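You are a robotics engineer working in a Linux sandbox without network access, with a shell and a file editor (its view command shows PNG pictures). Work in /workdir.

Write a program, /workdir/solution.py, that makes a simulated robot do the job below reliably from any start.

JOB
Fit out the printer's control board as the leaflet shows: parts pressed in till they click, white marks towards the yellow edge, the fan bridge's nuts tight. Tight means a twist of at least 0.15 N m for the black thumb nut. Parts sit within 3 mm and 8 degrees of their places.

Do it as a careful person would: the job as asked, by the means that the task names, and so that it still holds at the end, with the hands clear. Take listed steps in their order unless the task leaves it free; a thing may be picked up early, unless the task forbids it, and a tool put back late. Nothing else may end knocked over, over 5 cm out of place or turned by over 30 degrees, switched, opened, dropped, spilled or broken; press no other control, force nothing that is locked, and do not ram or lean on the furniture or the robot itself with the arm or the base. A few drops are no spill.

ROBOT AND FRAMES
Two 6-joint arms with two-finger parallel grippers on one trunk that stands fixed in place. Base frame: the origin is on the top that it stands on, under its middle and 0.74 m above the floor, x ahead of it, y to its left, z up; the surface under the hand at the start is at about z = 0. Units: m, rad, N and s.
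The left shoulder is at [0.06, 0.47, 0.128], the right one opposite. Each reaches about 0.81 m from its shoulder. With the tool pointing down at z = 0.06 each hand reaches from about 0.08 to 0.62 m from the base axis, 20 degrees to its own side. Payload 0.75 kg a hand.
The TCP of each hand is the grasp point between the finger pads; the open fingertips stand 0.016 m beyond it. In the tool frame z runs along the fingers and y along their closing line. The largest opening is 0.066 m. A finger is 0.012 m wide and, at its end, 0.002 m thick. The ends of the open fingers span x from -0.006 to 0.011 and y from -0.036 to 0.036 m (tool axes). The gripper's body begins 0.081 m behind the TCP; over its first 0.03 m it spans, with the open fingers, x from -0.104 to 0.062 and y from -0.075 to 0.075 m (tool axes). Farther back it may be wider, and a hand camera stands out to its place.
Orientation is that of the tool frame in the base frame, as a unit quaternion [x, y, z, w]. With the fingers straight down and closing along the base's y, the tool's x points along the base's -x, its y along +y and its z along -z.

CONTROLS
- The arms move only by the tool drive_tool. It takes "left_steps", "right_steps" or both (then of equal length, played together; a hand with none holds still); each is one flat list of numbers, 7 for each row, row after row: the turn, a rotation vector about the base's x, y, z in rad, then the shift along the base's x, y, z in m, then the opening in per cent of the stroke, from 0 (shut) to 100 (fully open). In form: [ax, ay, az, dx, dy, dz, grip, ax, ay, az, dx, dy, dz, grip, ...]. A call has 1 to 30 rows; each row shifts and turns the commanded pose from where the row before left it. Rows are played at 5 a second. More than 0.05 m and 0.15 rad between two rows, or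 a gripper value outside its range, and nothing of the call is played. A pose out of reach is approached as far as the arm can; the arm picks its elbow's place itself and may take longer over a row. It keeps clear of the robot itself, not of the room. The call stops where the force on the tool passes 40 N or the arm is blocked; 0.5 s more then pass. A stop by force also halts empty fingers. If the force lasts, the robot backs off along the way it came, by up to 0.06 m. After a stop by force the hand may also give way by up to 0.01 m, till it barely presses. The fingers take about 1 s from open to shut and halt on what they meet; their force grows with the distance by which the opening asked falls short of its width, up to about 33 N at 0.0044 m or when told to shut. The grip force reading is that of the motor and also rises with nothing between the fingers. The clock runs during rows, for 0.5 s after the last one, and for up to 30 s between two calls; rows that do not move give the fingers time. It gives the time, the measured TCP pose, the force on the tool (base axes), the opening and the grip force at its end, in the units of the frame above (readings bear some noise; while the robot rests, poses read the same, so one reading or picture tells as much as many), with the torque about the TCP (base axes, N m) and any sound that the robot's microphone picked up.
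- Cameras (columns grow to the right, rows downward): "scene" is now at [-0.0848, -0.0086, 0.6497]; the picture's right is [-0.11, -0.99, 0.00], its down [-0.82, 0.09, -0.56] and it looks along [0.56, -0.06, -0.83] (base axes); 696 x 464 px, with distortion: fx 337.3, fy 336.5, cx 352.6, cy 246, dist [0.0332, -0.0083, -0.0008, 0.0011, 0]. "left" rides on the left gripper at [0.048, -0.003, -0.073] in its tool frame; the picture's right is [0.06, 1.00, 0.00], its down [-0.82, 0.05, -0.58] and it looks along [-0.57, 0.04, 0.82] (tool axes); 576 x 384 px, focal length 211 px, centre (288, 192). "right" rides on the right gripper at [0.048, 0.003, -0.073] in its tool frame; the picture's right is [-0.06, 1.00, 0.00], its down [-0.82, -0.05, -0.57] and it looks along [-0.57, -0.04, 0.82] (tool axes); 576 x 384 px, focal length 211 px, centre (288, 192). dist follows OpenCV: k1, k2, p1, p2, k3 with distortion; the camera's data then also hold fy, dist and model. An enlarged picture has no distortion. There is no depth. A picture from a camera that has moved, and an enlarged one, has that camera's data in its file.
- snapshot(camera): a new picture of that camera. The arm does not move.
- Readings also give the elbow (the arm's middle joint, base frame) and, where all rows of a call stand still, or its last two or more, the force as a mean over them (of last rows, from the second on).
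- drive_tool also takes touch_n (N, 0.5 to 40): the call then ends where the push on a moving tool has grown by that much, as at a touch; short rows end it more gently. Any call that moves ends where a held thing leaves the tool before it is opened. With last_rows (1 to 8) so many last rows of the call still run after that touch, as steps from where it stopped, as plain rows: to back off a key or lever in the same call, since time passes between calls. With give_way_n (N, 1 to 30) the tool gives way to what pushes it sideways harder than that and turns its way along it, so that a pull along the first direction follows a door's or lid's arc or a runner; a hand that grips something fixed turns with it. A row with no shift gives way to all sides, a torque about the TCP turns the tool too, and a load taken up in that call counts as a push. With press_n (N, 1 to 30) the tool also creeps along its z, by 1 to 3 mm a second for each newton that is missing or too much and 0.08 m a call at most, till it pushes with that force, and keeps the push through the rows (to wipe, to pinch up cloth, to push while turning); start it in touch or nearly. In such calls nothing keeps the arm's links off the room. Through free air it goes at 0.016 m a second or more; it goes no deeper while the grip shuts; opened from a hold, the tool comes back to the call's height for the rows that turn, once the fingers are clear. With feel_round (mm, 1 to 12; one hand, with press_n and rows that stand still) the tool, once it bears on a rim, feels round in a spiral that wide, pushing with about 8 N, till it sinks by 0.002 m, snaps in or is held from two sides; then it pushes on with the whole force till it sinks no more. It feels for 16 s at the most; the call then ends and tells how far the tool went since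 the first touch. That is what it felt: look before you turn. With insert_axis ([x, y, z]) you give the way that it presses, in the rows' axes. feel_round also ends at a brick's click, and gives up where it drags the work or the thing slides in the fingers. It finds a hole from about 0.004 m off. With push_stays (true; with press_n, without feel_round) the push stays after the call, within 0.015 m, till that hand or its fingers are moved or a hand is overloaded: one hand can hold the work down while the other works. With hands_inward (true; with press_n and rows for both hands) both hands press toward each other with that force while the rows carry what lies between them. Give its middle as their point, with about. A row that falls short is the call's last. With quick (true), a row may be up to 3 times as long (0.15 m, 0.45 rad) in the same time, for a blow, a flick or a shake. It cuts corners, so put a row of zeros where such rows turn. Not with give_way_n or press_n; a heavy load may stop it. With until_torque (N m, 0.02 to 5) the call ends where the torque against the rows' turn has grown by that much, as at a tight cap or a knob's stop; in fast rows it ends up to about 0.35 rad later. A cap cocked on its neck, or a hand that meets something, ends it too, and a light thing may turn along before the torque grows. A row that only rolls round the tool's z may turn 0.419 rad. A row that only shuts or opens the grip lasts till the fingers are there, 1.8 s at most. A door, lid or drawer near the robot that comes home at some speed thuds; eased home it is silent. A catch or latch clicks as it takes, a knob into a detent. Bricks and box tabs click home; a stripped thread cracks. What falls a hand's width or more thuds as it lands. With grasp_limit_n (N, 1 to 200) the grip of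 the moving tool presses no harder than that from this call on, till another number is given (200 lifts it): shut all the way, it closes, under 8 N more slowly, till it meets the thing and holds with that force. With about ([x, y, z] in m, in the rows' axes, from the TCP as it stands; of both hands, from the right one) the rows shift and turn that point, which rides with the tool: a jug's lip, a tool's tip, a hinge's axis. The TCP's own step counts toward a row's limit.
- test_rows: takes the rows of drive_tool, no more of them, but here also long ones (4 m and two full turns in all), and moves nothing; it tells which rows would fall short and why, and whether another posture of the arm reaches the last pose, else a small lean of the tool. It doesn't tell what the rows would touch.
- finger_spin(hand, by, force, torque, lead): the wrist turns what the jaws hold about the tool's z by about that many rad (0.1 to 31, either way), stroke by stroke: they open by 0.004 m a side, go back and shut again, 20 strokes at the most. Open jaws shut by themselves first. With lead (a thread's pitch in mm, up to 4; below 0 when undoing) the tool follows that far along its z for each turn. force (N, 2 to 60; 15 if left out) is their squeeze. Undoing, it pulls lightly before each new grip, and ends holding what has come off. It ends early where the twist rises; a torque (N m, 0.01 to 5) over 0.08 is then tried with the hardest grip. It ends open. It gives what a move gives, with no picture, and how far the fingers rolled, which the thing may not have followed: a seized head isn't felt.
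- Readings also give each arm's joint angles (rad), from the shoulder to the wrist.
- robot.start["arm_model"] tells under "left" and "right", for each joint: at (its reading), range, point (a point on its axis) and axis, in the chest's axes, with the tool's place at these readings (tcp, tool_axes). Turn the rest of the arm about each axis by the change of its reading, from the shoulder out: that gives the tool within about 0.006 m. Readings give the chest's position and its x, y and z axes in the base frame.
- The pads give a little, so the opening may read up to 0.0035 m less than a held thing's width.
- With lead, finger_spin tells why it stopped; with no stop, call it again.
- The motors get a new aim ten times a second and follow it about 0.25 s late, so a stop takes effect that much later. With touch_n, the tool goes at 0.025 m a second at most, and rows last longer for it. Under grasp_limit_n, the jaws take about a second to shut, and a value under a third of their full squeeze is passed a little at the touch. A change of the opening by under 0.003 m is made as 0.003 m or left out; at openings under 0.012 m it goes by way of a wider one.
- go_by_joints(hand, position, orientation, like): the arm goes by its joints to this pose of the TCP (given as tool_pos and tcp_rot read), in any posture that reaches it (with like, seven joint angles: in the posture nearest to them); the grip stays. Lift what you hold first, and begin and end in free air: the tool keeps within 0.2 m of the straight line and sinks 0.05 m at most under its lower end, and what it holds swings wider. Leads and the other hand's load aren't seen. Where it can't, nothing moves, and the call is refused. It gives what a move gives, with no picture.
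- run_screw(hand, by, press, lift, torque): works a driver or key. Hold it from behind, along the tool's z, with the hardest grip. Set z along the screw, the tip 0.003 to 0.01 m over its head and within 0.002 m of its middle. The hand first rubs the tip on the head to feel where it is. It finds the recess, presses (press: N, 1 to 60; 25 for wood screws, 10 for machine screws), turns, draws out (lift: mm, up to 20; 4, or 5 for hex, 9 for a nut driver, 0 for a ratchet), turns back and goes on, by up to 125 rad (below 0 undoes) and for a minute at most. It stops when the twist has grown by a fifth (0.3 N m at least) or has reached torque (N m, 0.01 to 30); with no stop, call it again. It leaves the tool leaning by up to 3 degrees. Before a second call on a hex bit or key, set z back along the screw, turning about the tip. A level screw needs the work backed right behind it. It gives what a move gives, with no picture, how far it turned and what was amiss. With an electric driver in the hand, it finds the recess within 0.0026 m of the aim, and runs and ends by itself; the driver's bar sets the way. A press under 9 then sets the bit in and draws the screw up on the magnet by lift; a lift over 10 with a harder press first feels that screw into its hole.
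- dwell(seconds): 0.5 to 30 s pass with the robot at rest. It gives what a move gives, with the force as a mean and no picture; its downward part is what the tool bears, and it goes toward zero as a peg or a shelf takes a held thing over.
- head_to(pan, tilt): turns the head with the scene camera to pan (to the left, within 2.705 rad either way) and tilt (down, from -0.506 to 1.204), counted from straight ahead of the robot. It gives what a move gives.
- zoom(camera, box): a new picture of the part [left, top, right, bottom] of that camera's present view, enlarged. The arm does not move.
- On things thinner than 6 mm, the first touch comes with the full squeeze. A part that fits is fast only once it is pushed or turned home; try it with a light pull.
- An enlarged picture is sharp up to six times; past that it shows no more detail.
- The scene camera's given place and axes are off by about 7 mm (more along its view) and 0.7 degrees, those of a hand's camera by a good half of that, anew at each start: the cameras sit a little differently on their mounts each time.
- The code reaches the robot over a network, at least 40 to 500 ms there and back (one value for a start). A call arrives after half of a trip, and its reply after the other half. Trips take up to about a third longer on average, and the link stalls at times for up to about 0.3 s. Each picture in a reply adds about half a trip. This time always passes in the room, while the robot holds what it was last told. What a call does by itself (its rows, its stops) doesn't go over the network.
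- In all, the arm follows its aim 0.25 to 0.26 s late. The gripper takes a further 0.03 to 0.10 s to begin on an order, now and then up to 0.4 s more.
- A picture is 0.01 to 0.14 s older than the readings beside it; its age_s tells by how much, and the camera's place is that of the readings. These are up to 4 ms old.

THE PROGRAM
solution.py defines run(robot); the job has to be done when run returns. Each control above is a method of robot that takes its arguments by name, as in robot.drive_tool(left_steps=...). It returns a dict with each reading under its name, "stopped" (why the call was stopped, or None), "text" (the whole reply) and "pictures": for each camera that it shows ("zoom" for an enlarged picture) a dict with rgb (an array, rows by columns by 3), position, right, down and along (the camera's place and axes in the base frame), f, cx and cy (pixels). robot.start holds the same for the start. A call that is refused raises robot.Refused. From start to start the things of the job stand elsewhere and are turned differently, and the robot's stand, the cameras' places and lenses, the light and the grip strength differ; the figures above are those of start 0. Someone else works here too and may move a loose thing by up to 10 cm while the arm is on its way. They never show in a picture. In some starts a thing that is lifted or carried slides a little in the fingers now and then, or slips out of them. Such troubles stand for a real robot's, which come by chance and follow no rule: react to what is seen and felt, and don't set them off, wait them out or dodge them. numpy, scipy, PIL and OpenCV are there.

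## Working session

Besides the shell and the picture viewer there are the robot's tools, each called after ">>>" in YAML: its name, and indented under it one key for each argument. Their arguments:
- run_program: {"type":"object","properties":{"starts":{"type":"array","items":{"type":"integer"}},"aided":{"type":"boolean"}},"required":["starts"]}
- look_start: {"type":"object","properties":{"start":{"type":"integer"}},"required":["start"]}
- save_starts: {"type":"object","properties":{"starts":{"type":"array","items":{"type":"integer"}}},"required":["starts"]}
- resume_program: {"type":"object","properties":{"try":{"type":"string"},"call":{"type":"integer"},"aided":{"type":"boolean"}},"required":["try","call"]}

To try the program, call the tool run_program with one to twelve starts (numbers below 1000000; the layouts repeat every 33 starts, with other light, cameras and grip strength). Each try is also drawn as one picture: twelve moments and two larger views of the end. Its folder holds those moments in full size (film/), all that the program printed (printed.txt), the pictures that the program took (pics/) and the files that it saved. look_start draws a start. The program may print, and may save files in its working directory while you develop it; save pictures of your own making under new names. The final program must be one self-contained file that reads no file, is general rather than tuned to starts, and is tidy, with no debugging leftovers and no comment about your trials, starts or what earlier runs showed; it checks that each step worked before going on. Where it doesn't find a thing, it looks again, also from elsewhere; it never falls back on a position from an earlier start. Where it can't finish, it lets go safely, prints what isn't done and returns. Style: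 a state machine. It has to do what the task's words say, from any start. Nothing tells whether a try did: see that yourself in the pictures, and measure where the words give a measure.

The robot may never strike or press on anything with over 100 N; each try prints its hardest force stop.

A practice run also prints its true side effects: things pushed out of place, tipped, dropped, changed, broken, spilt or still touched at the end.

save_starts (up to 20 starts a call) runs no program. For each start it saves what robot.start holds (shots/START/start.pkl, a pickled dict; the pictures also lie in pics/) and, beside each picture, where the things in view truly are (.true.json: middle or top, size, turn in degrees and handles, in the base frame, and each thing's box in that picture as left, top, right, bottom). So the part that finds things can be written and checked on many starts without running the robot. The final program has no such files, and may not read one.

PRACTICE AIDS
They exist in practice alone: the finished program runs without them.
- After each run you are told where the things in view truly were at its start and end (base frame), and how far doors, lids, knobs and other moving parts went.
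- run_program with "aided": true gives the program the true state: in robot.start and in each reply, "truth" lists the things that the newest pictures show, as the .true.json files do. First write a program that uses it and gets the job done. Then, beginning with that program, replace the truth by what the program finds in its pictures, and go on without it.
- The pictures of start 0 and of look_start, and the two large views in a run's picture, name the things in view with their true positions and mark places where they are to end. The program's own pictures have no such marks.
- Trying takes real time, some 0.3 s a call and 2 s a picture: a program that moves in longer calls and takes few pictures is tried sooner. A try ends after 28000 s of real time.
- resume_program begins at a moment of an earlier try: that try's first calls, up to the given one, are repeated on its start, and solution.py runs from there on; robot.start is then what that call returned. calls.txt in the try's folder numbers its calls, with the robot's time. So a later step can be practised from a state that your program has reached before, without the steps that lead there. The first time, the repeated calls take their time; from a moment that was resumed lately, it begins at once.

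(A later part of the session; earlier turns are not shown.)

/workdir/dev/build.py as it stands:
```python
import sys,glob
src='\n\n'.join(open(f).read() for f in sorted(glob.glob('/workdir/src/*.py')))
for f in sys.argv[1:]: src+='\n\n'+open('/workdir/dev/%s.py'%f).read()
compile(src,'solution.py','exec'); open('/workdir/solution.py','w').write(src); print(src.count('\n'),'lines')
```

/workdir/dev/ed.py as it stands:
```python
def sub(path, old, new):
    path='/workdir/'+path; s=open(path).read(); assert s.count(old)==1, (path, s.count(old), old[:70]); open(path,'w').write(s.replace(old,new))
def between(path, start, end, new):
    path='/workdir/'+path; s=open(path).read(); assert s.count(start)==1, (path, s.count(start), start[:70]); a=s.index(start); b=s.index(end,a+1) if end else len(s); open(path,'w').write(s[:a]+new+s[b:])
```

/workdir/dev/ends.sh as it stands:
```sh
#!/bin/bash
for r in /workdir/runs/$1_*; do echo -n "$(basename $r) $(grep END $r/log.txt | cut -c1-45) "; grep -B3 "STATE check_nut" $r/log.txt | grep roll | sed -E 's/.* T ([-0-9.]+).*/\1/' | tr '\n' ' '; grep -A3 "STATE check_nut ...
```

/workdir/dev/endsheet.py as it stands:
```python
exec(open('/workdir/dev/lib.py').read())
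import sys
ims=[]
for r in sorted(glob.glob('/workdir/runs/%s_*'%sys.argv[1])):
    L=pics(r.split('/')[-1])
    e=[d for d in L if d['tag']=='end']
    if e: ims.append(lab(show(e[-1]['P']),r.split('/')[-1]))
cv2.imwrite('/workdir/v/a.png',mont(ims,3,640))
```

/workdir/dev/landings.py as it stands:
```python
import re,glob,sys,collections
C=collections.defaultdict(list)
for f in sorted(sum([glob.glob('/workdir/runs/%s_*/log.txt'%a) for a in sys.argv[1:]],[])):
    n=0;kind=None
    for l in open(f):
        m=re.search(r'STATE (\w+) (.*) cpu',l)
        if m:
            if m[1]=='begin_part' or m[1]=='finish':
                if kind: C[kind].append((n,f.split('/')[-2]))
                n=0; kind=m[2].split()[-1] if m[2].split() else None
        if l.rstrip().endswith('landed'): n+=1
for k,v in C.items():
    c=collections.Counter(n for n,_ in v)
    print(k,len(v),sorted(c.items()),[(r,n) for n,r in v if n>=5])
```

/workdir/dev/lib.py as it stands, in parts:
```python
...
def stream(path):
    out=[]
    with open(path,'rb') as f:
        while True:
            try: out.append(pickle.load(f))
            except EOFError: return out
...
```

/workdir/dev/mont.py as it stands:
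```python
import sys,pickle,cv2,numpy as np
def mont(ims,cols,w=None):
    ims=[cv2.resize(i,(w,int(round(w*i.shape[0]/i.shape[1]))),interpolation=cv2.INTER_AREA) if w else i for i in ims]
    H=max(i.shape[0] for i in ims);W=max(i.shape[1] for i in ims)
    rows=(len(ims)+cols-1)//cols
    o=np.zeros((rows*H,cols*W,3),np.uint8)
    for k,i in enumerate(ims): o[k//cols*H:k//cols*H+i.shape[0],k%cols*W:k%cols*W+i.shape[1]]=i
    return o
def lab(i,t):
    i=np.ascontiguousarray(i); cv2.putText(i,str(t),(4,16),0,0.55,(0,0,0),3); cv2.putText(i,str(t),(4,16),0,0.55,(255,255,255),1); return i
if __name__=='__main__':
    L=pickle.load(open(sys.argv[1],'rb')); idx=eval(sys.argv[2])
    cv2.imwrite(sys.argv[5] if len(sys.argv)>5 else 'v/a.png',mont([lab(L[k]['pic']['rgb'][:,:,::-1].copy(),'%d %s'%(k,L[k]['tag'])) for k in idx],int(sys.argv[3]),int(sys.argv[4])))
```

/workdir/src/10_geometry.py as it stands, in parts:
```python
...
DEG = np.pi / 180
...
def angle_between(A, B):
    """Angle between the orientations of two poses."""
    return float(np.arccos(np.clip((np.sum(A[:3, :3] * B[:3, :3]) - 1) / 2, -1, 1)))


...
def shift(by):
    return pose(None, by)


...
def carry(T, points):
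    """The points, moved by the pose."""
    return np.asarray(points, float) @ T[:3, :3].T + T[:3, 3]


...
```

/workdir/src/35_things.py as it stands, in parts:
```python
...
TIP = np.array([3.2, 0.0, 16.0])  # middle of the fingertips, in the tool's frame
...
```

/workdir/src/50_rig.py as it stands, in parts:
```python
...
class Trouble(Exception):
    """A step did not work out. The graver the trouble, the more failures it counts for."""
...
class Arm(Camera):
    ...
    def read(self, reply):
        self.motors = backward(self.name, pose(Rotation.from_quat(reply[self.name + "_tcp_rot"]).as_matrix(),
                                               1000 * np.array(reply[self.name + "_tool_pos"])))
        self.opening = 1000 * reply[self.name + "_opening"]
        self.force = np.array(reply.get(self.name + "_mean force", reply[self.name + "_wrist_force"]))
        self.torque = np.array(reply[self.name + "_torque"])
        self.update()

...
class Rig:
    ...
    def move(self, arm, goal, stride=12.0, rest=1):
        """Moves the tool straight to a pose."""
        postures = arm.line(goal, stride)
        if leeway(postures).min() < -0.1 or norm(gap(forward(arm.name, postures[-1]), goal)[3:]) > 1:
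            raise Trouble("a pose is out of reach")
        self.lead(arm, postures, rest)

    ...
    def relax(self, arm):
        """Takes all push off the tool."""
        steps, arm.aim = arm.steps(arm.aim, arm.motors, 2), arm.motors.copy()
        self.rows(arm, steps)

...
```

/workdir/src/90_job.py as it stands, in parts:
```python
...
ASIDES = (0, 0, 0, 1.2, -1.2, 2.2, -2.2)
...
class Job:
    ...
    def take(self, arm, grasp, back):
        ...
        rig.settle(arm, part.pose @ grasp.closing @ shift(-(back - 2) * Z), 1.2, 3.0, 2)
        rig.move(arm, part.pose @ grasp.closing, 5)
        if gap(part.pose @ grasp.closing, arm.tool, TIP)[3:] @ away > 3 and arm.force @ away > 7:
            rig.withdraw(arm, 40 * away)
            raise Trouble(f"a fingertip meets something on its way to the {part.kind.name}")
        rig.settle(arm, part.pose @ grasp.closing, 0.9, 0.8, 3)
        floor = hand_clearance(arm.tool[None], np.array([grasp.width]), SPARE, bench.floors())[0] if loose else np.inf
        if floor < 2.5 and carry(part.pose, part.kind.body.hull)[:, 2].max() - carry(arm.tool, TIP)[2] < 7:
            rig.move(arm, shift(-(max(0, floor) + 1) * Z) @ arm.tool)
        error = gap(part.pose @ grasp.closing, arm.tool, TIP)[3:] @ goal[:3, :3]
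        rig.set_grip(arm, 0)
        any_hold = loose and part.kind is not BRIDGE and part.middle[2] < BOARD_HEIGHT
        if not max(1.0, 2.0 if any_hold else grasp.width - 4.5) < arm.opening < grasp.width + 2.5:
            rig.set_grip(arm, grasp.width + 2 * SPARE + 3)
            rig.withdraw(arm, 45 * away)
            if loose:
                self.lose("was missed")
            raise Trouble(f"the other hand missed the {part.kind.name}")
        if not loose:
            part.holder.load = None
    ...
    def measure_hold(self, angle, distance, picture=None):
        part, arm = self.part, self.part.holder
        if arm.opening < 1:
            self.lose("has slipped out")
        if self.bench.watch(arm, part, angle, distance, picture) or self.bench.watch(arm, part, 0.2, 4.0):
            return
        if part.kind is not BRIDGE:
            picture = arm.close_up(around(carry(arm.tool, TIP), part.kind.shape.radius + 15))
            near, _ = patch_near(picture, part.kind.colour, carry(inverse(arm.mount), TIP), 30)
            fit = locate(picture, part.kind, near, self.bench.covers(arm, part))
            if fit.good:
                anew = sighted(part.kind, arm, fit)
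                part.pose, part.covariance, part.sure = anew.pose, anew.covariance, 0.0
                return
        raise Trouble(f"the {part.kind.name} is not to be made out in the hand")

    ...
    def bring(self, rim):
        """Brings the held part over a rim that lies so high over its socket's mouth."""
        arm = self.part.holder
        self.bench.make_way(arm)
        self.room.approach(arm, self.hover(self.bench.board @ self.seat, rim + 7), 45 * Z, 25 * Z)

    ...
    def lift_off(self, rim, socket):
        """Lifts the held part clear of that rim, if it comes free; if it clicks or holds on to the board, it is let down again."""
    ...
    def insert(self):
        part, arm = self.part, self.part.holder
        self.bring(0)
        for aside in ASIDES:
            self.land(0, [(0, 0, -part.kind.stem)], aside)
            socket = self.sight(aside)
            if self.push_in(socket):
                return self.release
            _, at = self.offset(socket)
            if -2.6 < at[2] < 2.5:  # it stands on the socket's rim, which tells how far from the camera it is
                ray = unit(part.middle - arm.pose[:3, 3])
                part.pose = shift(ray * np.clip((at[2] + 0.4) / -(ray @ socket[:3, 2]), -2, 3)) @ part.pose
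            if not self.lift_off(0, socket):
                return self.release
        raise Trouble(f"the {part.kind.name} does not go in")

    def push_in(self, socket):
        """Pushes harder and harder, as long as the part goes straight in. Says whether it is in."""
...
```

```bash
cd /tmp && cat > /tmp/e3.py <<'E'
exec(open('/workdir/dev/lib.py').read())
L=stream('/workdir/runs/044_start92/calls.pkl')
for d in L:
    if 1158<=d['n']<=1173:
        a=d['arms']['left']; print(d['n'],len(d['args'].get('left_steps',[]))//7,'tip',carry(a['tool'],TIP),'F',a['force'],'open %.1f'%a['opening'],'q',a['motors'],'aim-q',(a['aim']-a['motors'])*1000)
E
python3 /tmp/e3.py; cd /workdir; f(){ sed -n "$2,$3p" runs/044_start$1/log.txt | sed -E 's/ +/ /g; s/\[ /[/g' | cut -c1-170; echo; }; f 87 1075 1175 | grep -v -E "watch|landed|risen"
```

```text
1158 3 tip [379.52  92.34 116.54] F [ 0.5  0.3 -2.5] open 22.4 q [-0.9   0.49  1.2   0.08  1.43 -2.11] aim-q [  3.06   1.05  10.67  -2.28 -17.67  -0.5 ]
1159 4 tip [380.13  92.44 123.76] F [-0.4  0.2 -1.4] open 22.4 q [-0.89  0.49  1.18  0.07  1.46 -2.11] aim-q [  0.33 -12.87  18.91  -0.18 -23.32  -1.8 ]
1164 2 tip [378.31  93.47 113.03] F [ 6.8 -8.1 -0.5] open 22.4 q [-0.89  0.47  1.24  0.07  1.4  -2.12] aim-q [ -0.16   1.38 -65.01   4.24  61.9    3.6 ]
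1165 2 tip [376.4   94.42 114.71] F [ 1.4 -2.7 -1.4] open 22.4 q [-0.9   0.47  1.24  0.07  1.41 -2.12] aim-q [  4.19  -9.56   6.02  -3.35 -12.93   0.82]
1166 2 tip [377.14  95.64 117.07] F [ 1.3 -1.6 -1.6] open 22.4 q [-0.89  0.47  1.23  0.07  1.42 -2.12] aim-q [-2.25 -9.91 -2.13  1.12 -3.25 -2.29]
1167 2 tip [375.99  96.27 115.76] F [ 0.1 -1.   1.1] open 22.4 q [-0.89  0.47  1.24  0.07  1.42 -2.12] aim-q [  3.42 -12.03 -10.88  -3.36  -2.43   1.84]
1168 2 tip [376.78  93.36 116.42] F [-1.4  1.9 -0.6] open 22.4 q [-0.9   0.47  1.23  0.07  1.41 -2.12] aim-q [ 1.79 10.88 10.46 -0.43  3.95  0.98]
1169 2 tip [376.66  95.73 114.91] F [-0.6  0.   0.2] open 22.4 q [-0.89  0.47  1.24  0.07  1.41 -2.12] aim-q [ -5.06  12.74 -10.55   2.6   -5.74  -3.11]
1170 2 tip [378.21  95.01 116.88] F [-2.9  2.9 -0.9] open 22.4 q [-0.89  0.47  1.23  0.06  1.41 -2.12] aim-q [-1.1  12.45 12.35  1.48  2.11  5.21]
1171 2 tip [377.49  95.87 114.14] F [-0.7 -0.1 -0.5] open 22.4 q [-0.89  0.47  1.24  0.07  1.41 -2.12] aim-q [ -0.08  12.16 -14.15  -5.39   1.98  -0.47]
1172 2 tip [377.62  95.75 114.14] F [ 0.49 -0.58 -0.05] open 22.4 q [-0.89  0.47  1.24  0.07  1.4  -2.12] aim-q [-0.09  0.96 -1.6   0.11  2.64  0.  ]
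1173 0 tip [377.62  95.75 114.14] F [ 0.4 -0.7  0.1] open 22.4 q [-0.89  0.47  1.24  0.07  1.4  -2.12] aim-q [-0.09  0.96 -1.6   0.11  2.64  0.  ]
[1766 #1207] first grasp left z [0. 0. -1.] y [-0.95 0.31 0. ] tip [-0.99 -3.04 4.1 ] w 23.8 c 0.14 lean 1 slant 0
[1781 #1212] afloat 2.5 -> 1.5
[1782 #1213] settled True [0.26 -0.35 0.02 -0.38 0.71 -0.43]
[1784 #1214] settled True [-0.09 -0.04 -0.15 -0.1 0.52 0.15]
[1785 #1215] grip left 0.0 -> 22.8
[1787 #1216] STATE inspect thumb nut cpu 68
[1787 #1217] next grasp (0.1) None | held z [-0. -0.01 -1. ] y [-0.96 0.27 0. ] tip [-0.92 -3.34 3.67] w 24.0 c 0.00
[1787 #1217] saved start_nut19
[1787 #1217] STATE start_nut thumb nut cpu 69
[1794 #1221] sight e 0.77 seen 419 board off [-0.5 0.42 -0.37] [-1.1 -1.39 0.55] => turn [0.72 -0.03 0.23] end [-0.33 2.52 12.79]
[1801 #1228] settled False [0.07 -0.01 0.11 -0.96 -0.45 -0.5 ]
[1808 #1235] push 4 F [2.49 0.75 13.99] turn [-0.01 -0.07 0.15] end [0.87 1.97 5.32] open 22.5
[1808 #1237] sight e 0.73 seen 411 board off [-0.53 -0.12 -0.48] [-0.89 -0.48 0.6 ] => turn [0.28 0.28 1.48] end [1.19 0.6 5.44]
[1813 #1242] lifted True [-1.94 -6.17 12.28]
[1813 #1243] sight e 0.70 seen 239 board off [-0.33 0.19 0.12] [-0.96 0.05 -0.02] => turn [0.38 0.14 0.71] end [-0.32 -5.7 12.87]
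[1821 #1250] settled False [-0.34 -0.02 -0.11 -0.86 1.08 1.61]
[1825 #1254] push 4 F [-0.26 0.25 8.26] turn [0.12 -0.25 -0.14] end [1.06 0.54 5.99] open 22.5
[1825 #1256] sight e 0.76 seen 412 board off [-0.62 0.32 0.19] [-1.17 0.25 0.82] => turn [0.65 -0.23 -0.11] end [1.37 0.45 5.18]
[1830 #1261] lifted True [-0.8 -0.11 12.42]
[1830 #1263] sight e 0.77 seen 398 board off [-0.14 0.08 0.31] [-0.34 0.32 -0.04] => turn [0.51 0.3 -1.08] end [2.93 0.62 13.31]
[1835 #1267] settled True [-0.21 -0.07 0.47 -0.04 0.66 0.71]
[1841 #1273] push 4 F [2.36 -3.65 11.18] turn [0.03 -0.33 0.15] end [0.39 -0.14 6.02] open 22.5
[1841 #1275] sight e 0.68 seen 469 board off [-0.66 0.27 0.33] [-1.11 0.7 0.89] => turn [0.75 -0.1 12.09] end [1.31 0.11 5.36]
[1845 #1280] lifted True [-0.12 0.39 13.13]
[1845 #1282] sight e 0.78 seen 409 board off [-0.05 0.17 0.23] [0.11 1.53 0.21] => turn [0.47 0.12 11.78] end [0.62 -0.62 13.87]
[1852 #1287] settled True [-0.13 -0.11 -0.17 -0.28 0.17 1.62]
[1857 #1292] push 4 F [2.01 -2.75 11.62] turn [-0.07 -0.36 -0.18] end [0.32 -0.45 5.91] open 22.5
[1857 #1293] sight e 0.70 seen 316 board off [0.17 0.32 0.14] [0.65 1.42 1.86] => turn [0.07 -0.56 -11.47] end [0.89 -1.22 4.37]
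[1861 #1297] lifted True [-0.68 -1.43 12.73]
[1861 #1298] sight e 0.73 seen 299 board off [-0.68 0.08 0.36] [-1.52 -0.29 0.49] => turn [0.71 0.49 -11.71] end [2.26 0.96 14.16]
[1864 #1300] settled True [-0.28 -0.03 -0.07 0.08 0.24 -1.5 ]
[1870 #1306] push 4 F [4.24 -2.41 13.85] turn [0.19 -0.23 -0.17] end [0.54 1.28 6.14] open 22.5
[1870 #1308] sight e 0.77 seen 475 board off [-0.37 -0.34 0.45] [-1.83 0.47 0.72] => turn [-0.1 -0.03 -0.01] end [1.34 1.08 6. ]
[1876 #1314] lifted True [-1.64 -2.59 17.64]
[1876 #1315] sight e 0.72 seen 251 board off [-0.29 0.16 0.45] [0.98 2.3 0.24] => turn [0.35 0.3 0.57] end [-1.8 -5.68 18.13]
[1879 #1317] settled True [0.23 0.45 -0.13 0.51 -0.07 -0.75]
[1884 #1322] push 4 F [0.2 -1. 13.7] turn [-0.17 -0.04 -0.37] end [-0.07 -1.34 6.34] open 22.5
[1884 #1323] sight e 0.67 seen 257 board off [-0.93 0.52 0.35] [1.13 2.31 0.47] => turn [0.82 -0.06 -0.32] end [0.75 -2.23 6.06]
[1888 #1328] lifted True [0.59 -2.13 13.13]
[1888 #1330] sight e 0.79 seen 474 board off [-0.27 0.1 0.32] [-2.2 -0.93 0.08] => turn [0.35 0.06 -0.51] end [2.49 2.43 13.6 ]
[1894 #1335] settled True [0.06 0.38 -0.14 -0.18 -0.74 0.25]
[1900 #1340] push 4 F [4.17 -2.07 10.75] turn [-0. -0.39 -0.25] end [0.81 1.62 6.68] open 22.5
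[1900 #1342] sight e 0.79 seen 481 board off [-0.42 -0.35 0.45] [-2.87 -0.81 0.65] => turn [0.03 0.08 -0.24] end [1.53 2.03 6.17]
[1904 #1346] lifted True [-1.81 -2.63 14.02]
[1904 #1346] TROUBLE the nut does not find its stud
[1904 #1346] STATE recover thumb nut cpu 81
[1908 #1349] STATE inspect thumb nut cpu 81
[1908 #1350] next grasp (0.4) None | held z [-0. -0.06 -1. ] y [-0.93 0.36 -0.02] tip [-1.21 -3.21 2.66] w 23.7 c 0.00
[1908 #1350] saved start_nut19
[1908 #1350] STATE start_nut thumb nut cpu 81
[1912 #1354] sight e 0.82 seen 586 board off [-0.33 -0.47 0.38] [-1.3 0.67 0.99] => turn [0.11 0.28 -0.68] end [-2.03 -2.94 14.95]
[1918 #1360] settled True [-0.05 0.04 -0.32 -0.74 -0.25 -0.05]
[1924 #1366] push 4 F [4.73 -5.47 14.35] turn [-0.11 -0.66 -0.08] end [0.84 -0.25 5.93] open 22.5
[1924 #1368] sight e 0.82 seen 522 board off [-0.13 -0.53 0.26] [-0.75 0.45 0.93] => turn [0.1 -0.44 -0.09] end [1.04 -0.5 6.12]
[1927 #1369] roll 1.74 True q6 -0.31 T 0.01 F [4.3 -4. 10.4] tcp [371.04 102.17 122.02] lean 4.0 elbow 1.35
[1927 #1370] sight e 0.75 seen 336 board off [-0.01 0.19 0.2 ] [-1.02 0.63 1.12] => turn [-1.22 -1.14 -99.7 ] end [0.81 -0.85 5.32]
[1927 #1370] STATE screw thumb nut cpu 82
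[1929 #1372] grip left 39.7 -> 39.6
[1933 #1375] roll -2.40 True q6 -2.70 T 0.01 F [-2.2 3.6 -2. ] tcp [370.06 103.86 135.05] lean 0.8 elbow 1.24
[1933 #1375] wobble 0.6
[1933 #1376] placed e 0.70 [-0.69 1.57 -98.98] [0.68 0.16 5.3 ] board [330.79 4.52]
[1937 #1380] settled True [-0.02 0.35 -0.13 0.35 -0.19 -1.09]
[1938 #1381] grip left 0.0 -> 22.8
[1939 #1382] push 3 F [3. -2.5 7.4] turn [0.85 -0.51 -99.04] end [0.19 -0.64 5.61] open 22.8
```

```bash
cd /workdir && python3 - <<'E'
exec(open('dev/ed.py').read())
sub('src/90_job.py','''            rig.move(arm, shift(-(max(0, floor) + 1) * Z) @ arm.tool)
''','''            rig.move(arm, shift(-(max(0, floor) + 1) * Z) @ arm.tool)
            if arm.force[2] > 12:
                rig.relax(arm)
''')
sub('src/90_job.py','''        part, arm = self.part, self.part.holder
        self.bring(0)
        for aside in ASIDES:
''','''        part, arm, held = self.part, self.part.holder, self.part.place
        self.bring(0)
        for aside in ASIDES:
''')
sub('src/90_job.py','''            if not self.lift_off(0, socket):
                return self.release
''','''            if not self.lift_off(0, socket):
                return self.release
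            if angle_between(held, part.place) > 18 * DEG:
                raise Trouble(f"the {part.kind.name} has swung round in the fingers")
''')
E
python3 dev/build.py debug; cat src/10_geometry.py | head -120
```

```text
3209 lines
"""Fits out the printer's control board as its leaflet shows.

Every part is found in the pictures by matching a solid model of it, picked up as it lies, passed
from hand to hand till it is held from its top, steered over its socket by the hand's camera and
pressed home. Lengths are in mm, angles in rad; a pose is a 4 x 4 matrix.
"""
import contextlib
import functools
import itertools
import os
import re
from dataclasses import dataclass, field

os.environ.setdefault("OPENBLAS_NUM_THREADS", "1")

import cv2
import numpy as np
from scipy.spatial import ConvexHull
from scipy.spatial.transform import Rotation

cv2.setNumThreads(1)
RANDOM = np.random.default_rng(0)
X, Y, Z = np.eye(3)
DEG = np.pi / 180


# ---------------------------------------------------------------------------------------------
# Geometry
# ---------------------------------------------------------------------------------------------

def turn(vector):
    """Rotation matrix of a rotation vector."""
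    return cv2.Rodrigues(np.asarray(vector, float))[0]


def turn_vector(R):
    """Rotation vector of a rotation matrix."""
    return Rotation.from_matrix(R).as_rotvec()


def angle_between(A, B):
    """Angle between the orientations of two poses."""
    return float(np.arccos(np.clip((np.sum(A[:3, :3] * B[:3, :3]) - 1) / 2, -1, 1)))


def pose(R=None, at=(0, 0, 0)):
    T = np.eye(4)
    if R is not None:
        T[:3, :3] = R
    T[:3, 3] = at
    return T


def shift(by):
    return pose(None, by)


def inverse(T):
    return pose(T[:3, :3].T, -T[:3, :3].T @ T[:3, 3])


def carry(T, points):
    """The points, moved by the pose."""
    return np.asarray(points, float) @ T[:3, :3].T + T[:3, 3]


def nudge(step, pivot):
    """Pose that turns by step[:3] about the pivot and shifts by step[3:]."""
    R = turn(step[:3])
    return pose(R, pivot - R @ pivot + step[3:])


def gap(A, B, point=(0, 0, 0)):
    """Turn and shift that take pose A to pose B, the shift taken at a point that rides on them."""
    return np.r_[turn_vector(B[:3, :3] @ A[:3, :3].T), carry(B, point) - carry(A, point)]


def lever(arm):
    """Matrix that takes a turn and shift at one point to the turn and shift at a point `arm` away from it."""
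    M = np.eye(6)
    M[3:, :3] = np.cross(arm, np.eye(3))
    return M


def twice(R):
    """A rotation, applied to both the turn and the shift of a small move."""
    return np.kron(np.eye(2), R[:3, :3])


def unit(v):
    v = np.asarray(v, float)
    return v / (np.linalg.norm(v, axis=-1, keepdims=True) + 1e-12)


def norm(v):
    return float(np.linalg.norm(v))


def frame(z, y):
    """Orientation with this z axis, and its y axis as near to y as can be."""
    z = unit(z)
    x = unit(np.cross(y, z))
    return np.c_[x, np.cross(z, x), z]


def facing(z):
    """Some orientation with this z axis."""
    return frame(z, X if abs(unit(z)[0]) < 0.8 else Y)


def align(a, b):
    """Smallest rotation that takes direction a to direction b."""
    axis = np.cross(unit(a), unit(b))
    return turn(unit(axis) * np.arctan2(norm(axis), unit(a) @ unit(b)))
```

>>> run_program:
  starts: [95,96,97,98,109,110,111,113]
  aided: true

```text
start 95: the program ran to its end; ended at 2693 s after 1559 calls; force stops 2, the hardest at 43 N; side effects: none; picture: runs/045_start95/film.png
truly, at the start (base frame, m): fan bridge middle [0.435, 0.245, 0.016], turned -90.0 degrees; blue driver module middle [0.305, 0.187, 0.016], turned 147.0 degrees; blue driver module middle [0.351, 0.145, 0.016], turned 112.0 degrees; gold driver module middle [0.484, 0.348, 0.016], turned -67.0 degrees; gold driver module middle [0.347, 0.221, 0.016], turned -159.0 degrees; red driver module middle [0.322, 0.294, 0.016], turned -111.0 degrees; processor module middle [0.32, 0.377, 0.013], turned -46.0 degrees; wireless module middle [0.3, 0.225, 0.015], turned -90.0 degrees; plug-in relay middle [0.113, 0.296, 0.008], turned 51.0 degrees; plug-in relay middle [0.257, 0.166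, 0.016], turned 39.0 degrees; red fuse middle [0.367, -0.391, 0.003], turned -121.0 degrees; blue fuse middle [0.247, -0.381, 0.003], turned -178.0 degrees; yellow fuse middle [0.149, -0.311, 0.003], turned -25.0 degrees; green terminal block middle [0.233, -0.423, 0.007], turned 55.0 degrees; green terminal block middle [0.354, -0.359, 0.015], turned 43.0 degrees; orange terminal block middle [0.204, -0.274, 0.015], turned 98.0 degrees
truly, at the end (base frame, m): fan bridge middle [0.377, 0.002, 0.103], turned 90.0 degrees; blue driver module middle [0.378, 0.033, 0.076], turned -90.0 degrees; blue driver module middle [0.378, 0.065, 0.076], turned -90.0 degrees; gold driver module middle [0.378, -0.031, 0.076], turned -90.0 degrees; gold driver module middle [0.378, 0.001, 0.076], turned -91.0 degrees; red driver module middle [0.378, -0.063, 0.076], turned -90.0 degrees; processor module middle [0.334, 0.049, 0.072], turned -90.0 degrees; wireless module middle [0.334, -0.002, 0.071], turned -89.0 degrees; plug-in relay middle [0.334, -0.08, 0.08], turned 90.0 degrees; plug-in relay middle [0.334, -0.043, 0.08], turned -90.0 degrees; red fuse middle [0.29, 0.091, 0.074], turned 90.0 degrees; blue fuse middle [0.29, 0.069, 0.074], turned -90.0 degrees; yellow fuse middle [0.29, 0.047, 0.074], turned 90.0 degrees; green terminal block middle [0.29, 0.017, 0.075], turned -90.0 degrees; green terminal block middle [0.29, -0.012, 0.075], turned -90.0 degrees; orange terminal block middle [0.29, -0.046, 0.075], turned -90.0 degrees
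hand_over: the other hand missed the blue driver
pick: stopped in row 5 (right hand): the force on the tool passed its limit at 43 N (the readings are from after the stop); the commanded pose is now the measured one
pick: stopped in row 4 (right hand): the force on the tool passed its limit at 41 N (the readings are from after the stop); the commanded pose is now the measured one
hand_over: stopped in row 1 (right hand): the held thing left the tool; the commanded pose is now the measured one
inspect: the blue fuse has slipped out
put_down: the thumb nut had to be set down

start 96: the program ran to its end; ended at 2296 s after 1304 calls; force stops 0; side effects: none; picture: runs/045_start96/film.png
truly, at the start (base frame, m): fan bridge middle [0.435, 0.245, 0.016], turned -90.0 degrees; blue driver module middle [0.39, 0.329, 0.016], turned 90.0 degrees; blue driver module middle [0.342, 0.244, 0.016], turned -18.0 degrees; gold driver module middle [0.302, 0.156, 0.016], turned 139.0 degrees; gold driver module middle [0.36, 0.195, 0.02], turned -90.0 degrees; red driver module middle [0.505, 0.278, 0.009], turned -8.0 degrees; processor module middle [0.334, 0.344, 0.015], turned -74.0 degrees; wireless module middle [0.3, 0.225, 0.015], turned -90.0 degrees; plug-in relay middle [0.207, 0.408, 0.008], turned 138.0 degrees; plug-in relay middle [0.207, 0.23, 0.016], turned 52.0 degrees; red fuse middle [0.257, -0.261, 0.011], turned 163.0 degrees; blue fuse middle [0.331, -0.151, 0.011], turned -175.0 degrees; yellow fuse middle [0.219, -0.446, 0.003], turned -54.0 degrees; green terminal block middle [0.203, -0.13, 0.015], turned 17.0 degrees; green terminal block middle [0.215, -0.288, 0.015], turned -20.0 degrees; orange terminal block middle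 [0.253, -0.368, 0.015], turned 15.0 degrees
truly, at the end (base frame, m): fan bridge middle [0.375, 0.007, 0.103], turned -88.0 degrees; blue driver module middle [0.375, 0.038, 0.076], turned -88.0 degrees; blue driver module middle [0.373, 0.07, 0.076], turned -88.0 degrees; gold driver module middle [0.377, -0.026, 0.076], turned -88.0 degrees; gold driver module middle [0.376, 0.006, 0.076], turned -88.0 degrees; red driver module middle [0.378, -0.058, 0.076], turned -88.0 degrees; processor module middle [0.33, 0.053, 0.071], turned -88.0 degrees; wireless module middle [0.332, 0.002, 0.071], turned -88.0 degrees; plug-in relay middle [0.335, -0.076, 0.08], turned 92.0 degrees; plug-in relay middle [0.333, -0.039, 0.08], turned -88.0 degrees; red fuse middle [0.284, 0.093, 0.074], turned 92.0 degrees; blue fuse middle [0.285, 0.071, 0.074], turned 92.0 degrees; yellow fuse middle [0.286, 0.049, 0.074], turned -88.0 degrees; green terminal block middle [0.287, 0.019, 0.075], turned -88.0 degrees; green terminal block middle [0.288, -0.01, 0.075], turned -88.0 degrees; orange terminal block middle [0.29, -0.044, 0.075], turned -88.0 degrees

start 97: the program ran to its end; ended at 2047 s after 1323 calls; force stops 0; side effects: none; picture: runs/045_start97/film.png
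truly, at the start (base frame, m): fan bridge middle [0.435, 0.195, 0.016], turned -90.0 degrees; blue driver module middle [0.498, 0.184, 0.01], turned 5.0 degrees; blue driver module middle [0.36, 0.235, 0.02], turned -90.0 degrees; gold driver module middle [0.352, 0.192, 0.016], turned -45.0 degrees; gold driver module middle [0.31, 0.157, 0.016], turned -3.0 degrees; red driver module middle [0.306, 0.113, 0.016], turned -147.0 degrees; processor module middle [0.3, 0.255, 0.015], turned -90.0 degrees; wireless module middle [0.309, 0.335, 0.007], turned -86.0 degrees; plug-in relay middle [0.217, 0.245, 0.016], turned -157.0 degrees; plug-in relay middle [0.108, 0.106, 0.008], turned -90.0 degrees; red fuse middle [0.105, -0.254, 0.003], turned -49.0 degrees; blue fuse middle [0.274, -0.476, 0.003], turned 64.0 degrees; yellow fuse middle [0.161, -0.38, 0.003], turned 12.0 degrees; green terminal block middle [0.147, -0.234, 0.007], turned -77.0 degrees; green terminal block middle [0.322, -0.308, 0.015], turned 3.0 degrees; orange terminal block middle [0.355, -0.367, 0.015], turned 62.0 degrees
truly, at the end (base frame, m): fan bridge middle [0.379, -0.051, 0.103], turned 88.0 degrees; blue driver module middle [0.379, -0.02, 0.076], turned -91.0 degrees; blue driver module middle [0.38, 0.012, 0.076], turned -92.0 degrees; gold driver module middle [0.378, -0.084, 0.076], turned -91.0 degrees; gold driver module middle [0.379, -0.052, 0.076], turned -91.0 degrees; red driver module middle [0.377, -0.116, 0.076], turned -91.0 degrees; processor module middle [0.336, -0.003, 0.071], turned -91.0 degrees; wireless module middle [0.335, -0.053, 0.071], turned -91.0 degrees; plug-in relay middle [0.333, -0.095, 0.08], turned -92.0 degrees; plug-in relay middle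 [0.332, -0.132, 0.08], turned -91.0 degrees; red fuse middle [0.292, 0.04, 0.074], turned 88.0 degrees; blue fuse middle [0.292, 0.018, 0.074], turned 89.0 degrees; yellow fuse middle [0.291, -0.004, 0.074], turned -91.0 degrees; green terminal block middle [0.291, -0.034, 0.075], turned -92.0 degrees; green terminal block middle [0.29, -0.063, 0.075], turned -91.0 degrees; orange terminal block middle [0.29, -0.097, 0.075], turned -91.0 degrees
put_down: the thumb nut had to be set down

start 98: the program ran to its end; ended at 2647 s after 1559 calls; force stops 0; side effects: none; picture: runs/045_start98/film.png
truly, at the start (base frame, m): fan bridge middle [0.435, 0.145, 0.016], turned -90.0 degrees; blue driver module middle [0.364, 0.104, 0.016], turned 99.0 degrees; blue driver module middle [0.338, 0.263, 0.016], turned 102.0 degrees; gold driver module middle [0.324, 0.349, 0.012], turned 146.0 degrees; gold driver module middle [0.486, 0.235, 0.016], turned -94.0 degrees; red driver module middle [0.377, 0.213, 0.016], turned -107.0 degrees; processor module middle [0.306, 0.115, 0.015], turned -2.0 degrees; wireless module middle [0.302, 0.067, 0.015], turned 154.0 degrees; plug-in relay middle [0.125, 0.286, 0.008], turned 117.0 degrees; plug-in relay middle [0.255, 0.147, 0.016], turned -159.0 degrees; red fuse middle [0.371, -0.553, 0.003], turned -36.0 degrees; blue fuse middle [0.349, -0.296, 0.011], turned -171.0 degrees; yellow fuse middle [0.191, -0.342, 0.009], turned 171.0 degrees; green terminal block middle [0.357, -0.501, 0.007], turned -132.0 degrees; green terminal block middle [0.356, -0.236, 0.015], turned -119.0 degrees; orange terminal block middle [0.082, -0.292, 0.007], turned -24.0 degrees
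truly, at the end (base frame, m): fan bridge middle [0.382, -0.098, 0.103], turned -89.0 degrees; blue driver module middle [0.381, -0.067, 0.076], turned -89.0 degrees; blue driver module middle [0.38, -0.035, 0.076], turned -89.0 degrees; gold driver module middle [0.382, -0.131, 0.076], turned -89.0 degrees; gold driver module middle [0.381, -0.099, 0.076], turned -89.0 degrees; red driver module middle [0.382, -0.163, 0.076], turned -89.0 degrees; processor module middle [0.336, -0.051, 0.071], turned -89.0 degrees; wireless module middle [0.337, -0.102, 0.071], turned -89.0 degrees; plug-in relay middle [0.338, -0.18, 0.08], turned -89.0 degrees; plug-in relay middle [0.338, -0.143, 0.08], turned -89.0 degrees; red fuse middle [0.291, -0.01, 0.074], turned 91.0 degrees; blue fuse middle [0.292, -0.032, 0.074], turned -89.0 degrees; yellow fuse middle [0.292, -0.054, 0.074], turned 90.0 degrees; green terminal block middle [0.293, -0.084, 0.075], turned -89.0 degrees; green terminal block middle [0.294, -0.113, 0.075], turned -89.0 degrees; orange terminal block middle [0.295, -0.184, 0.075], turned -89.0 degrees
pick: the gold driver is not where it was
find: no gold driver is to be found

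start 109: the program ran to its end; ended at 2281 s after 1317 calls; force stops 0; side effects: none; picture: runs/045_start109/film.png
truly, at the start (base frame, m): fan bridge middle [0.435, 0.045, 0.016], turned -90.0 degrees; blue driver module middle [0.383, 0.14, 0.016], turned 62.0 degrees; blue driver module middle [0.296, -0.022, 0.016], turned -145.0 degrees; gold driver module middle [0.38, 0.039, 0.016], turned 157.0 degrees; gold driver module middle [0.483, 0.096, 0.016], turned -128.0 degrees; red driver module middle [0.306, 0.157, 0.016], turned -140.0 degrees; processor module middle [0.3, 0.105, 0.015], turned -90.0 degrees; wireless module middle [0.352, -0.019, 0.015], turned 159.0 degrees; plug-in relay middle [0.174, 0.209, 0.008], turned -23.0 degrees; plug-in relay middle [0.208, -0.005, 0.016], turned -63.0 degrees; red fuse middle [0.199, -0.35, 0.011], turned -161.0 degrees; blue fuse middle [0.258, -0.553, 0.011], turned -142.0 degrees; yellow fuse middle [0.37, -0.623, 0.003], turned -84.0 degrees; green terminal block middle [0.229, -0.465, 0.015], turned -62.0 degrees; green terminal block middle [0.356, -0.543, 0.015], turned 6.0 degrees; orange terminal block middle [0.335, -0.504, 0.015], turned -112.0 degrees
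truly, at the end (base frame, m): fan bridge middle [0.375, -0.196, 0.103], turned -84.0 degrees; blue driver module middle [0.369, -0.132, 0.076], turned -85.0 degrees; blue driver module middle [0.372, -0.164, 0.076], turned -85.0 degrees; gold driver module middle [0.375, -0.196, 0.076], turned -85.0 degrees; gold driver module middle [0.378, -0.227, 0.076], turned -85.0 degrees; red driver module middle [0.38, -0.259, 0.076], turned -85.0 degrees; processor module middle [0.327, -0.152, 0.071], turned -85.0 degrees; wireless module middle [0.331, -0.203, 0.072], turned -85.0 degrees; plug-in relay middle [0.335, -0.243, 0.08], turned -85.0 degrees; plug-in relay middle [0.338, -0.28, 0.08], turned -85.0 degrees; red fuse middle [0.279, -0.114, 0.074], turned 95.0 degrees; blue fuse middle [0.281, -0.136, 0.074], turned 95.0 degrees; yellow fuse middle [0.283, -0.158, 0.074], turned 95.0 degrees; green terminal block middle [0.286, -0.187, 0.075], turned -86.0 degrees; green terminal block middle [0.288, -0.216, 0.075], turned -85.0 degrees; orange terminal block middle [0.292, -0.25, 0.075], turned -85.0 degrees

start 110: the program ran to its end; ended at 2321 s after 1237 calls; force stops 0; side effects: none; picture: runs/045_start110/film.png
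truly, at the start (base frame, m): fan bridge middle [0.385, 0.245, 0.016], turned -90.0 degrees; blue driver module middle [0.369, 0.378, 0.012], turned 90.0 degrees; blue driver module middle [0.317, 0.276, 0.016], turned 134.0 degrees; gold driver module middle [0.31, 0.24, 0.02], turned -90.0 degrees; gold driver module middle [0.248, 0.221, 0.016], turned -86.0 degrees; red driver module middle [0.284, 0.161, 0.016], turned 160.0 degrees; processor module middle [0.307, 0.344, 0.015], turned -149.0 degrees; wireless module middle [0.445, 0.226, 0.007], turned 92.0 degrees; plug-in relay middle [0.058, 0.313, 0.008], turned 121.0 degrees; plug-in relay middle [0.236, 0.266, 0.016], turned -72.0 degrees; red fuse middle [0.162, -0.271, 0.011], turned -170.0 degrees; blue fuse middle [0.112, -0.317, 0.003], turned 158.0 degrees; yellow fuse middle [0.09, -0.146, 0.003], turned 133.0 degrees; green terminal block middle [0.242, -0.189, 0.015], turned -87.0 degrees; green terminal block middle [0.224, -0.443, 0.007], turned -71.0 degrees; orange terminal block middle [0.272, -0.233, 0.015], turned 8.0 degrees
truly, at the end (base frame, m): fan bridge middle [0.33, 0.001, 0.103], turned -90.0 degrees; blue driver module middle [0.33, 0.065, 0.076], turned -90.0 degrees; blue driver module middle [0.33, 0.033, 0.076], turned -89.0 degrees; gold driver module middle [0.33, -0.03, 0.076], turned -91.0 degrees; gold driver module middle [0.33, 0.001, 0.076], turned -90.0 degrees; red driver module middle [0.33, -0.063, 0.075], turned -90.0 degrees; processor module middle [0.286, 0.05, 0.072], turned -90.0 degrees; wireless module middle [0.286, -0.001, 0.071], turned -91.0 degrees; plug-in relay middle [0.286, -0.043, 0.08], turned 90.0 degrees; plug-in relay middle [0.286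, -0.08, 0.08], turned -90.0 degrees; red fuse middle [0.243, 0.092, 0.074], turned 90.0 degrees; blue fuse middle [0.242, 0.07, 0.074], turned 90.0 degrees; yellow fuse middle [0.242, 0.047, 0.074], turned -91.0 degrees; green terminal block middle [0.242, 0.017, 0.075], turned -90.0 degrees; green terminal block middle [0.242, -0.012, 0.075], turned -89.0 degrees; orange terminal block middle [0.242, -0.083, 0.075], turned -90.0 degrees
put_down: the blue driver had to be set down
put_down: the thumb nut had to be set down

start 111: the program ran to its end; ended at 2410 s after 1561 calls; force stops 0; side effects: none; picture: runs/045_start111/film.png
truly, at the start (base frame, m): fan bridge middle [0.435, 0.145, 0.016], turned -90.0 degrees; blue driver module middle [0.372, 0.151, 0.016], turned 148.0 degrees; blue driver module middle [0.451, 0.282, 0.011], turned 101.0 degrees; gold driver module middle [0.339, 0.086, 0.016], turned 73.0 degrees; gold driver module middle [0.5, 0.162, 0.008], turned -61.0 degrees; red driver module middle [0.393, 0.283, 0.01], turned 76.0 degrees; processor module middle [0.301, 0.239, 0.015], turned 0.0 degrees; wireless module middle [0.297, 0.155, 0.015], turned 66.0 degrees; plug-in relay middle [0.124, 0.283, 0.008], turned 25.0 degrees; plug-in relay middle [0.202, 0.028, 0.016], turned 42.0 degrees; red fuse middle [0.329, -0.422, 0.011], turned 160.0 degrees; blue fuse middle [0.243, -0.458, 0.011], turned 152.0 degrees; yellow fuse middle [0.323, -0.283, 0.011], turned 111.0 degrees; green terminal block middle [0.15, -0.342, 0.007], turned 69.0 degrees; green terminal block middle [0.335, -0.369, 0.015], turned 104.0 degrees; orange terminal block middle [0.352, -0.478, 0.012], turned -14.0 degrees
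truly, at the end (base frame, m): fan bridge middle [0.371, -0.095, 0.103], turned -85.0 degrees; blue driver module middle [0.365, -0.032, 0.076], turned -85.0 degrees; blue driver module middle [0.368, -0.063, 0.076], turned -85.0 degrees; gold driver module middle [0.371, -0.095, 0.076], turned -85.0 degrees; gold driver module middle [0.374, -0.127, 0.076], turned -85.0 degrees; red driver module middle [0.377, -0.159, 0.076], turned -85.0 degrees; processor module middle [0.323, -0.051, 0.071], turned -85.0 degrees; wireless module middle [0.328, -0.102, 0.071], turned -85.0 degrees; plug-in relay middle [0.331, -0.143, 0.08], turned 95.0 degrees; plug-in relay middle [0.334, -0.18, 0.08], turned -85.0 degrees; red fuse middle [0.275, -0.013, 0.074], turned 96.0 degrees; blue fuse middle [0.277, -0.035, 0.074], turned -85.0 degrees; yellow fuse middle [0.28, -0.057, 0.074], turned -85.0 degrees; green terminal block middle [0.282, -0.087, 0.075], turned -85.0 degrees; green terminal block middle [0.285, -0.116, 0.075], turned -84.0 degrees; orange terminal block middle [0.288, -0.15, 0.075], turned -85.0 degrees
insert: the blue fuse has swung round in the fingers
hand_over: the other hand does not see the blue fuse
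inspect: the blue fuse is not to be made out in the hand
inspect: the blue fuse is not to be made out in the hand
put_down: the blue fuse had to be set down

start 113: the program ran to its end; ended at 2652 s after 1481 calls; force stops 0; side effects: none; picture: runs/045_start113/film.png
truly, at the start (base frame, m): fan bridge middle [0.435, 0.445, 0.016], turned -90.0 degrees; blue driver module middle [0.496, 0.475, 0.011], turned 0.0 degrees; blue driver module middle [0.297, 0.566, 0.016], turned -52.0 degrees; gold driver module middle [0.358, 0.413, 0.016], turned 158.0 degrees; gold driver module middle [0.392, 0.441, 0.016], turned 2.0 degrees; red driver module middle [0.319, 0.359, 0.016], turned -123.0 degrees; processor module middle [0.524, 0.521, 0.007], turned 87.0 degrees; wireless module middle [0.364, 0.483, 0.015], turned -63.0 degrees; plug-in relay middle [0.141, 0.594, 0.008], turned -20.0 degrees; plug-in relay middle [0.231, 0.415, 0.016], turned -102.0 degrees; red fuse middle [0.325, 0.055, 0.011], turned -78.0 degrees; blue fuse middle [0.235, -0.228, 0.003], turned 40.0 degrees; yellow fuse middle [0.186, -0.176, 0.003], turned -126.0 degrees; green terminal block middle [0.057, -0.106, 0.007], turned 90.0 degrees; green terminal block middle [0.274, -0.063, 0.015], turned -87.0 degrees; orange terminal block middle [0.223, 0.028, 0.015], turned -80.0 degrees
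truly, at the end (base frame, m): fan bridge middle [0.374, 0.197, 0.103], turned -92.0 degrees; blue driver module middle [0.375, 0.23, 0.077], turned -92.0 degrees; blue driver module middle [0.377, 0.262, 0.076], turned -92.0 degrees; gold driver module middle [0.374, 0.198, 0.076], turned -92.0 degrees; gold driver module middle [0.373, 0.166, 0.076], turned -92.0 degrees; red driver module middle [0.372, 0.134, 0.076], turned -92.0 degrees; processor module middle [0.332, 0.247, 0.071], turned -92.0 degrees; wireless module middle [0.33, 0.197, 0.071], turned -92.0 degrees; plug-in relay middle [0.327, 0.119, 0.08], turned 88.0 degrees; plug-in relay middle [0.329, 0.156, 0.08], turned 87.0 degrees; red fuse middle [0.289, 0.291, 0.074], turned 87.0 degrees; blue fuse middle [0.289, 0.269, 0.074], turned -93.0 degrees; yellow fuse middle [0.288, 0.247, 0.074], turned 88.0 degrees; green terminal block middle [0.286, 0.188, 0.075], turned -93.0 degrees; green terminal block middle [0.287, 0.217, 0.075], turned -92.0 degrees; orange terminal block middle [0.285, 0.154, 0.075], turned -92.0 degrees
pick: the processor is not as it was
hand_over: the processor is not as it was
put_down: the processor had to be set down
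pick: the red fuse was missed
```

```bash
cd /workdir && bash dev/ends.sh 045; grep -n -E "FAULT|pop|Not done|Not sure" runs/045_*/log.txt | cut -c1-200; (cd /tmp; python3 /workdir/dev/endsheet.py 045); python3 dev/landings.py 045; grep -n "TROUBLE" runs/045_start9[58]/log.txt runs/045_start111/log.txt | cut -c1-150
```

```text
045_start109 [2280 #1316] END clicks 17 todo 0 cpu 96 mem  0.31 0.38 0.26 0.28  nut 1.73;  nut 1.95; 
045_start110 [2320 #1236] END clicks 17 todo 0 cpu 91 mem  0.29 0.27 0.28 0.31  nut -0.06;  nut 0.73; 
045_start111 [2410 #1560] END clicks 17 todo 0 cpu 123 mem 0.32 0.33 0.28 0.27  nut -0.57;  nut 0.2; 
045_start113 [2651 #1480] END clicks 17 todo 0 cpu 135 mem 0.32 0.40 0.31 0.32  nut 1.59;  nut 0.2; 
045_start95 [2692 #1558] END clicks 17 todo 0 cpu 101 mem 0.29 0.34 0.30 0.27  nut -0.91;  nut 0.71; 
045_start96 [2295 #1303] END clicks 17 todo 0 cpu 92 mem  0.27 0.29 0.26 0.32  nut -1.8;  nut 0.66; 
045_start97 [2046 #1322] END clicks 17 todo 0 cpu 110 mem 0.28 0.26 0.28 0.28  nut 1.51;  nut 0.96; 
045_start98 [2646 #1558] END clicks 17 todo 0 cpu 153 mem 0.15 0.22 0.32 0.35  nut -0.08;  nut 1.11; 
driver 40 [(1, 35), (2, 4), (3, 1)] []
processor 8 [(1, 8)] []
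module 8 [(1, 8)] []
stick 8 [(1, 7), (3, 1)] []
relay 16 [(1, 16)] []
fuse 24 [(1, 23), (3, 1)] []
block 32 [(1, 28), (2, 2), (4, 2)] []
bridge 8 [(1, 5), (3, 1), (4, 1), (6, 1)] [('045_start95', 6)]
nut 16 [(1, 13), (2, 1), (3, 2)] []
runs/045_start95/log.txt:51:[ 155 #80] TROUBLE the other hand missed the blue driver
runs/045_start95/log.txt:571:[1183 #671] TROUBLE stopped in row 5 (right hand): the force on the tool passed its limit at 43 N (the readings are from 
runs/045_start95/log.txt:580:[1200 #680] TROUBLE stopped in row 4 (right hand): the force on the tool passed its limit at 41 N (the readings are from 
runs/045_start95/log.txt:599:[1246 #704] TROUBLE stopped in row 1 (right hand): the held thing left the tool; the commanded pose is now the measured o
runs/045_start95/log.txt:603:[1251 #708] TROUBLE the blue fuse has slipped out
runs/045_start95/log.txt:1175:[2478 #1433] TROUBLE the thumb nut had to be set down
runs/045_start98/log.txt:136:[ 310 #180] TROUBLE the gold driver is not where it was
runs/045_start98/log.txt:239:[ 628 #358] TROUBLE no gold driver is to be found
runs/045_start111/log.txt:657:[1272 #800] TROUBLE the blue fuse has swung round in the fingers
runs/045_start111/log.txt:668:[1292 #811] TROUBLE the other hand does not see the blue fuse
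runs/045_start111/log.txt:675:[1297 #818] TROUBLE the blue fuse is not to be made out in the hand
runs/045_start111/log.txt:681:[1300 #823] TROUBLE the blue fuse is not to be made out in the hand
runs/045_start111/log.txt:686:[1328 #834] TROUBLE the blue fuse had to be set down
```

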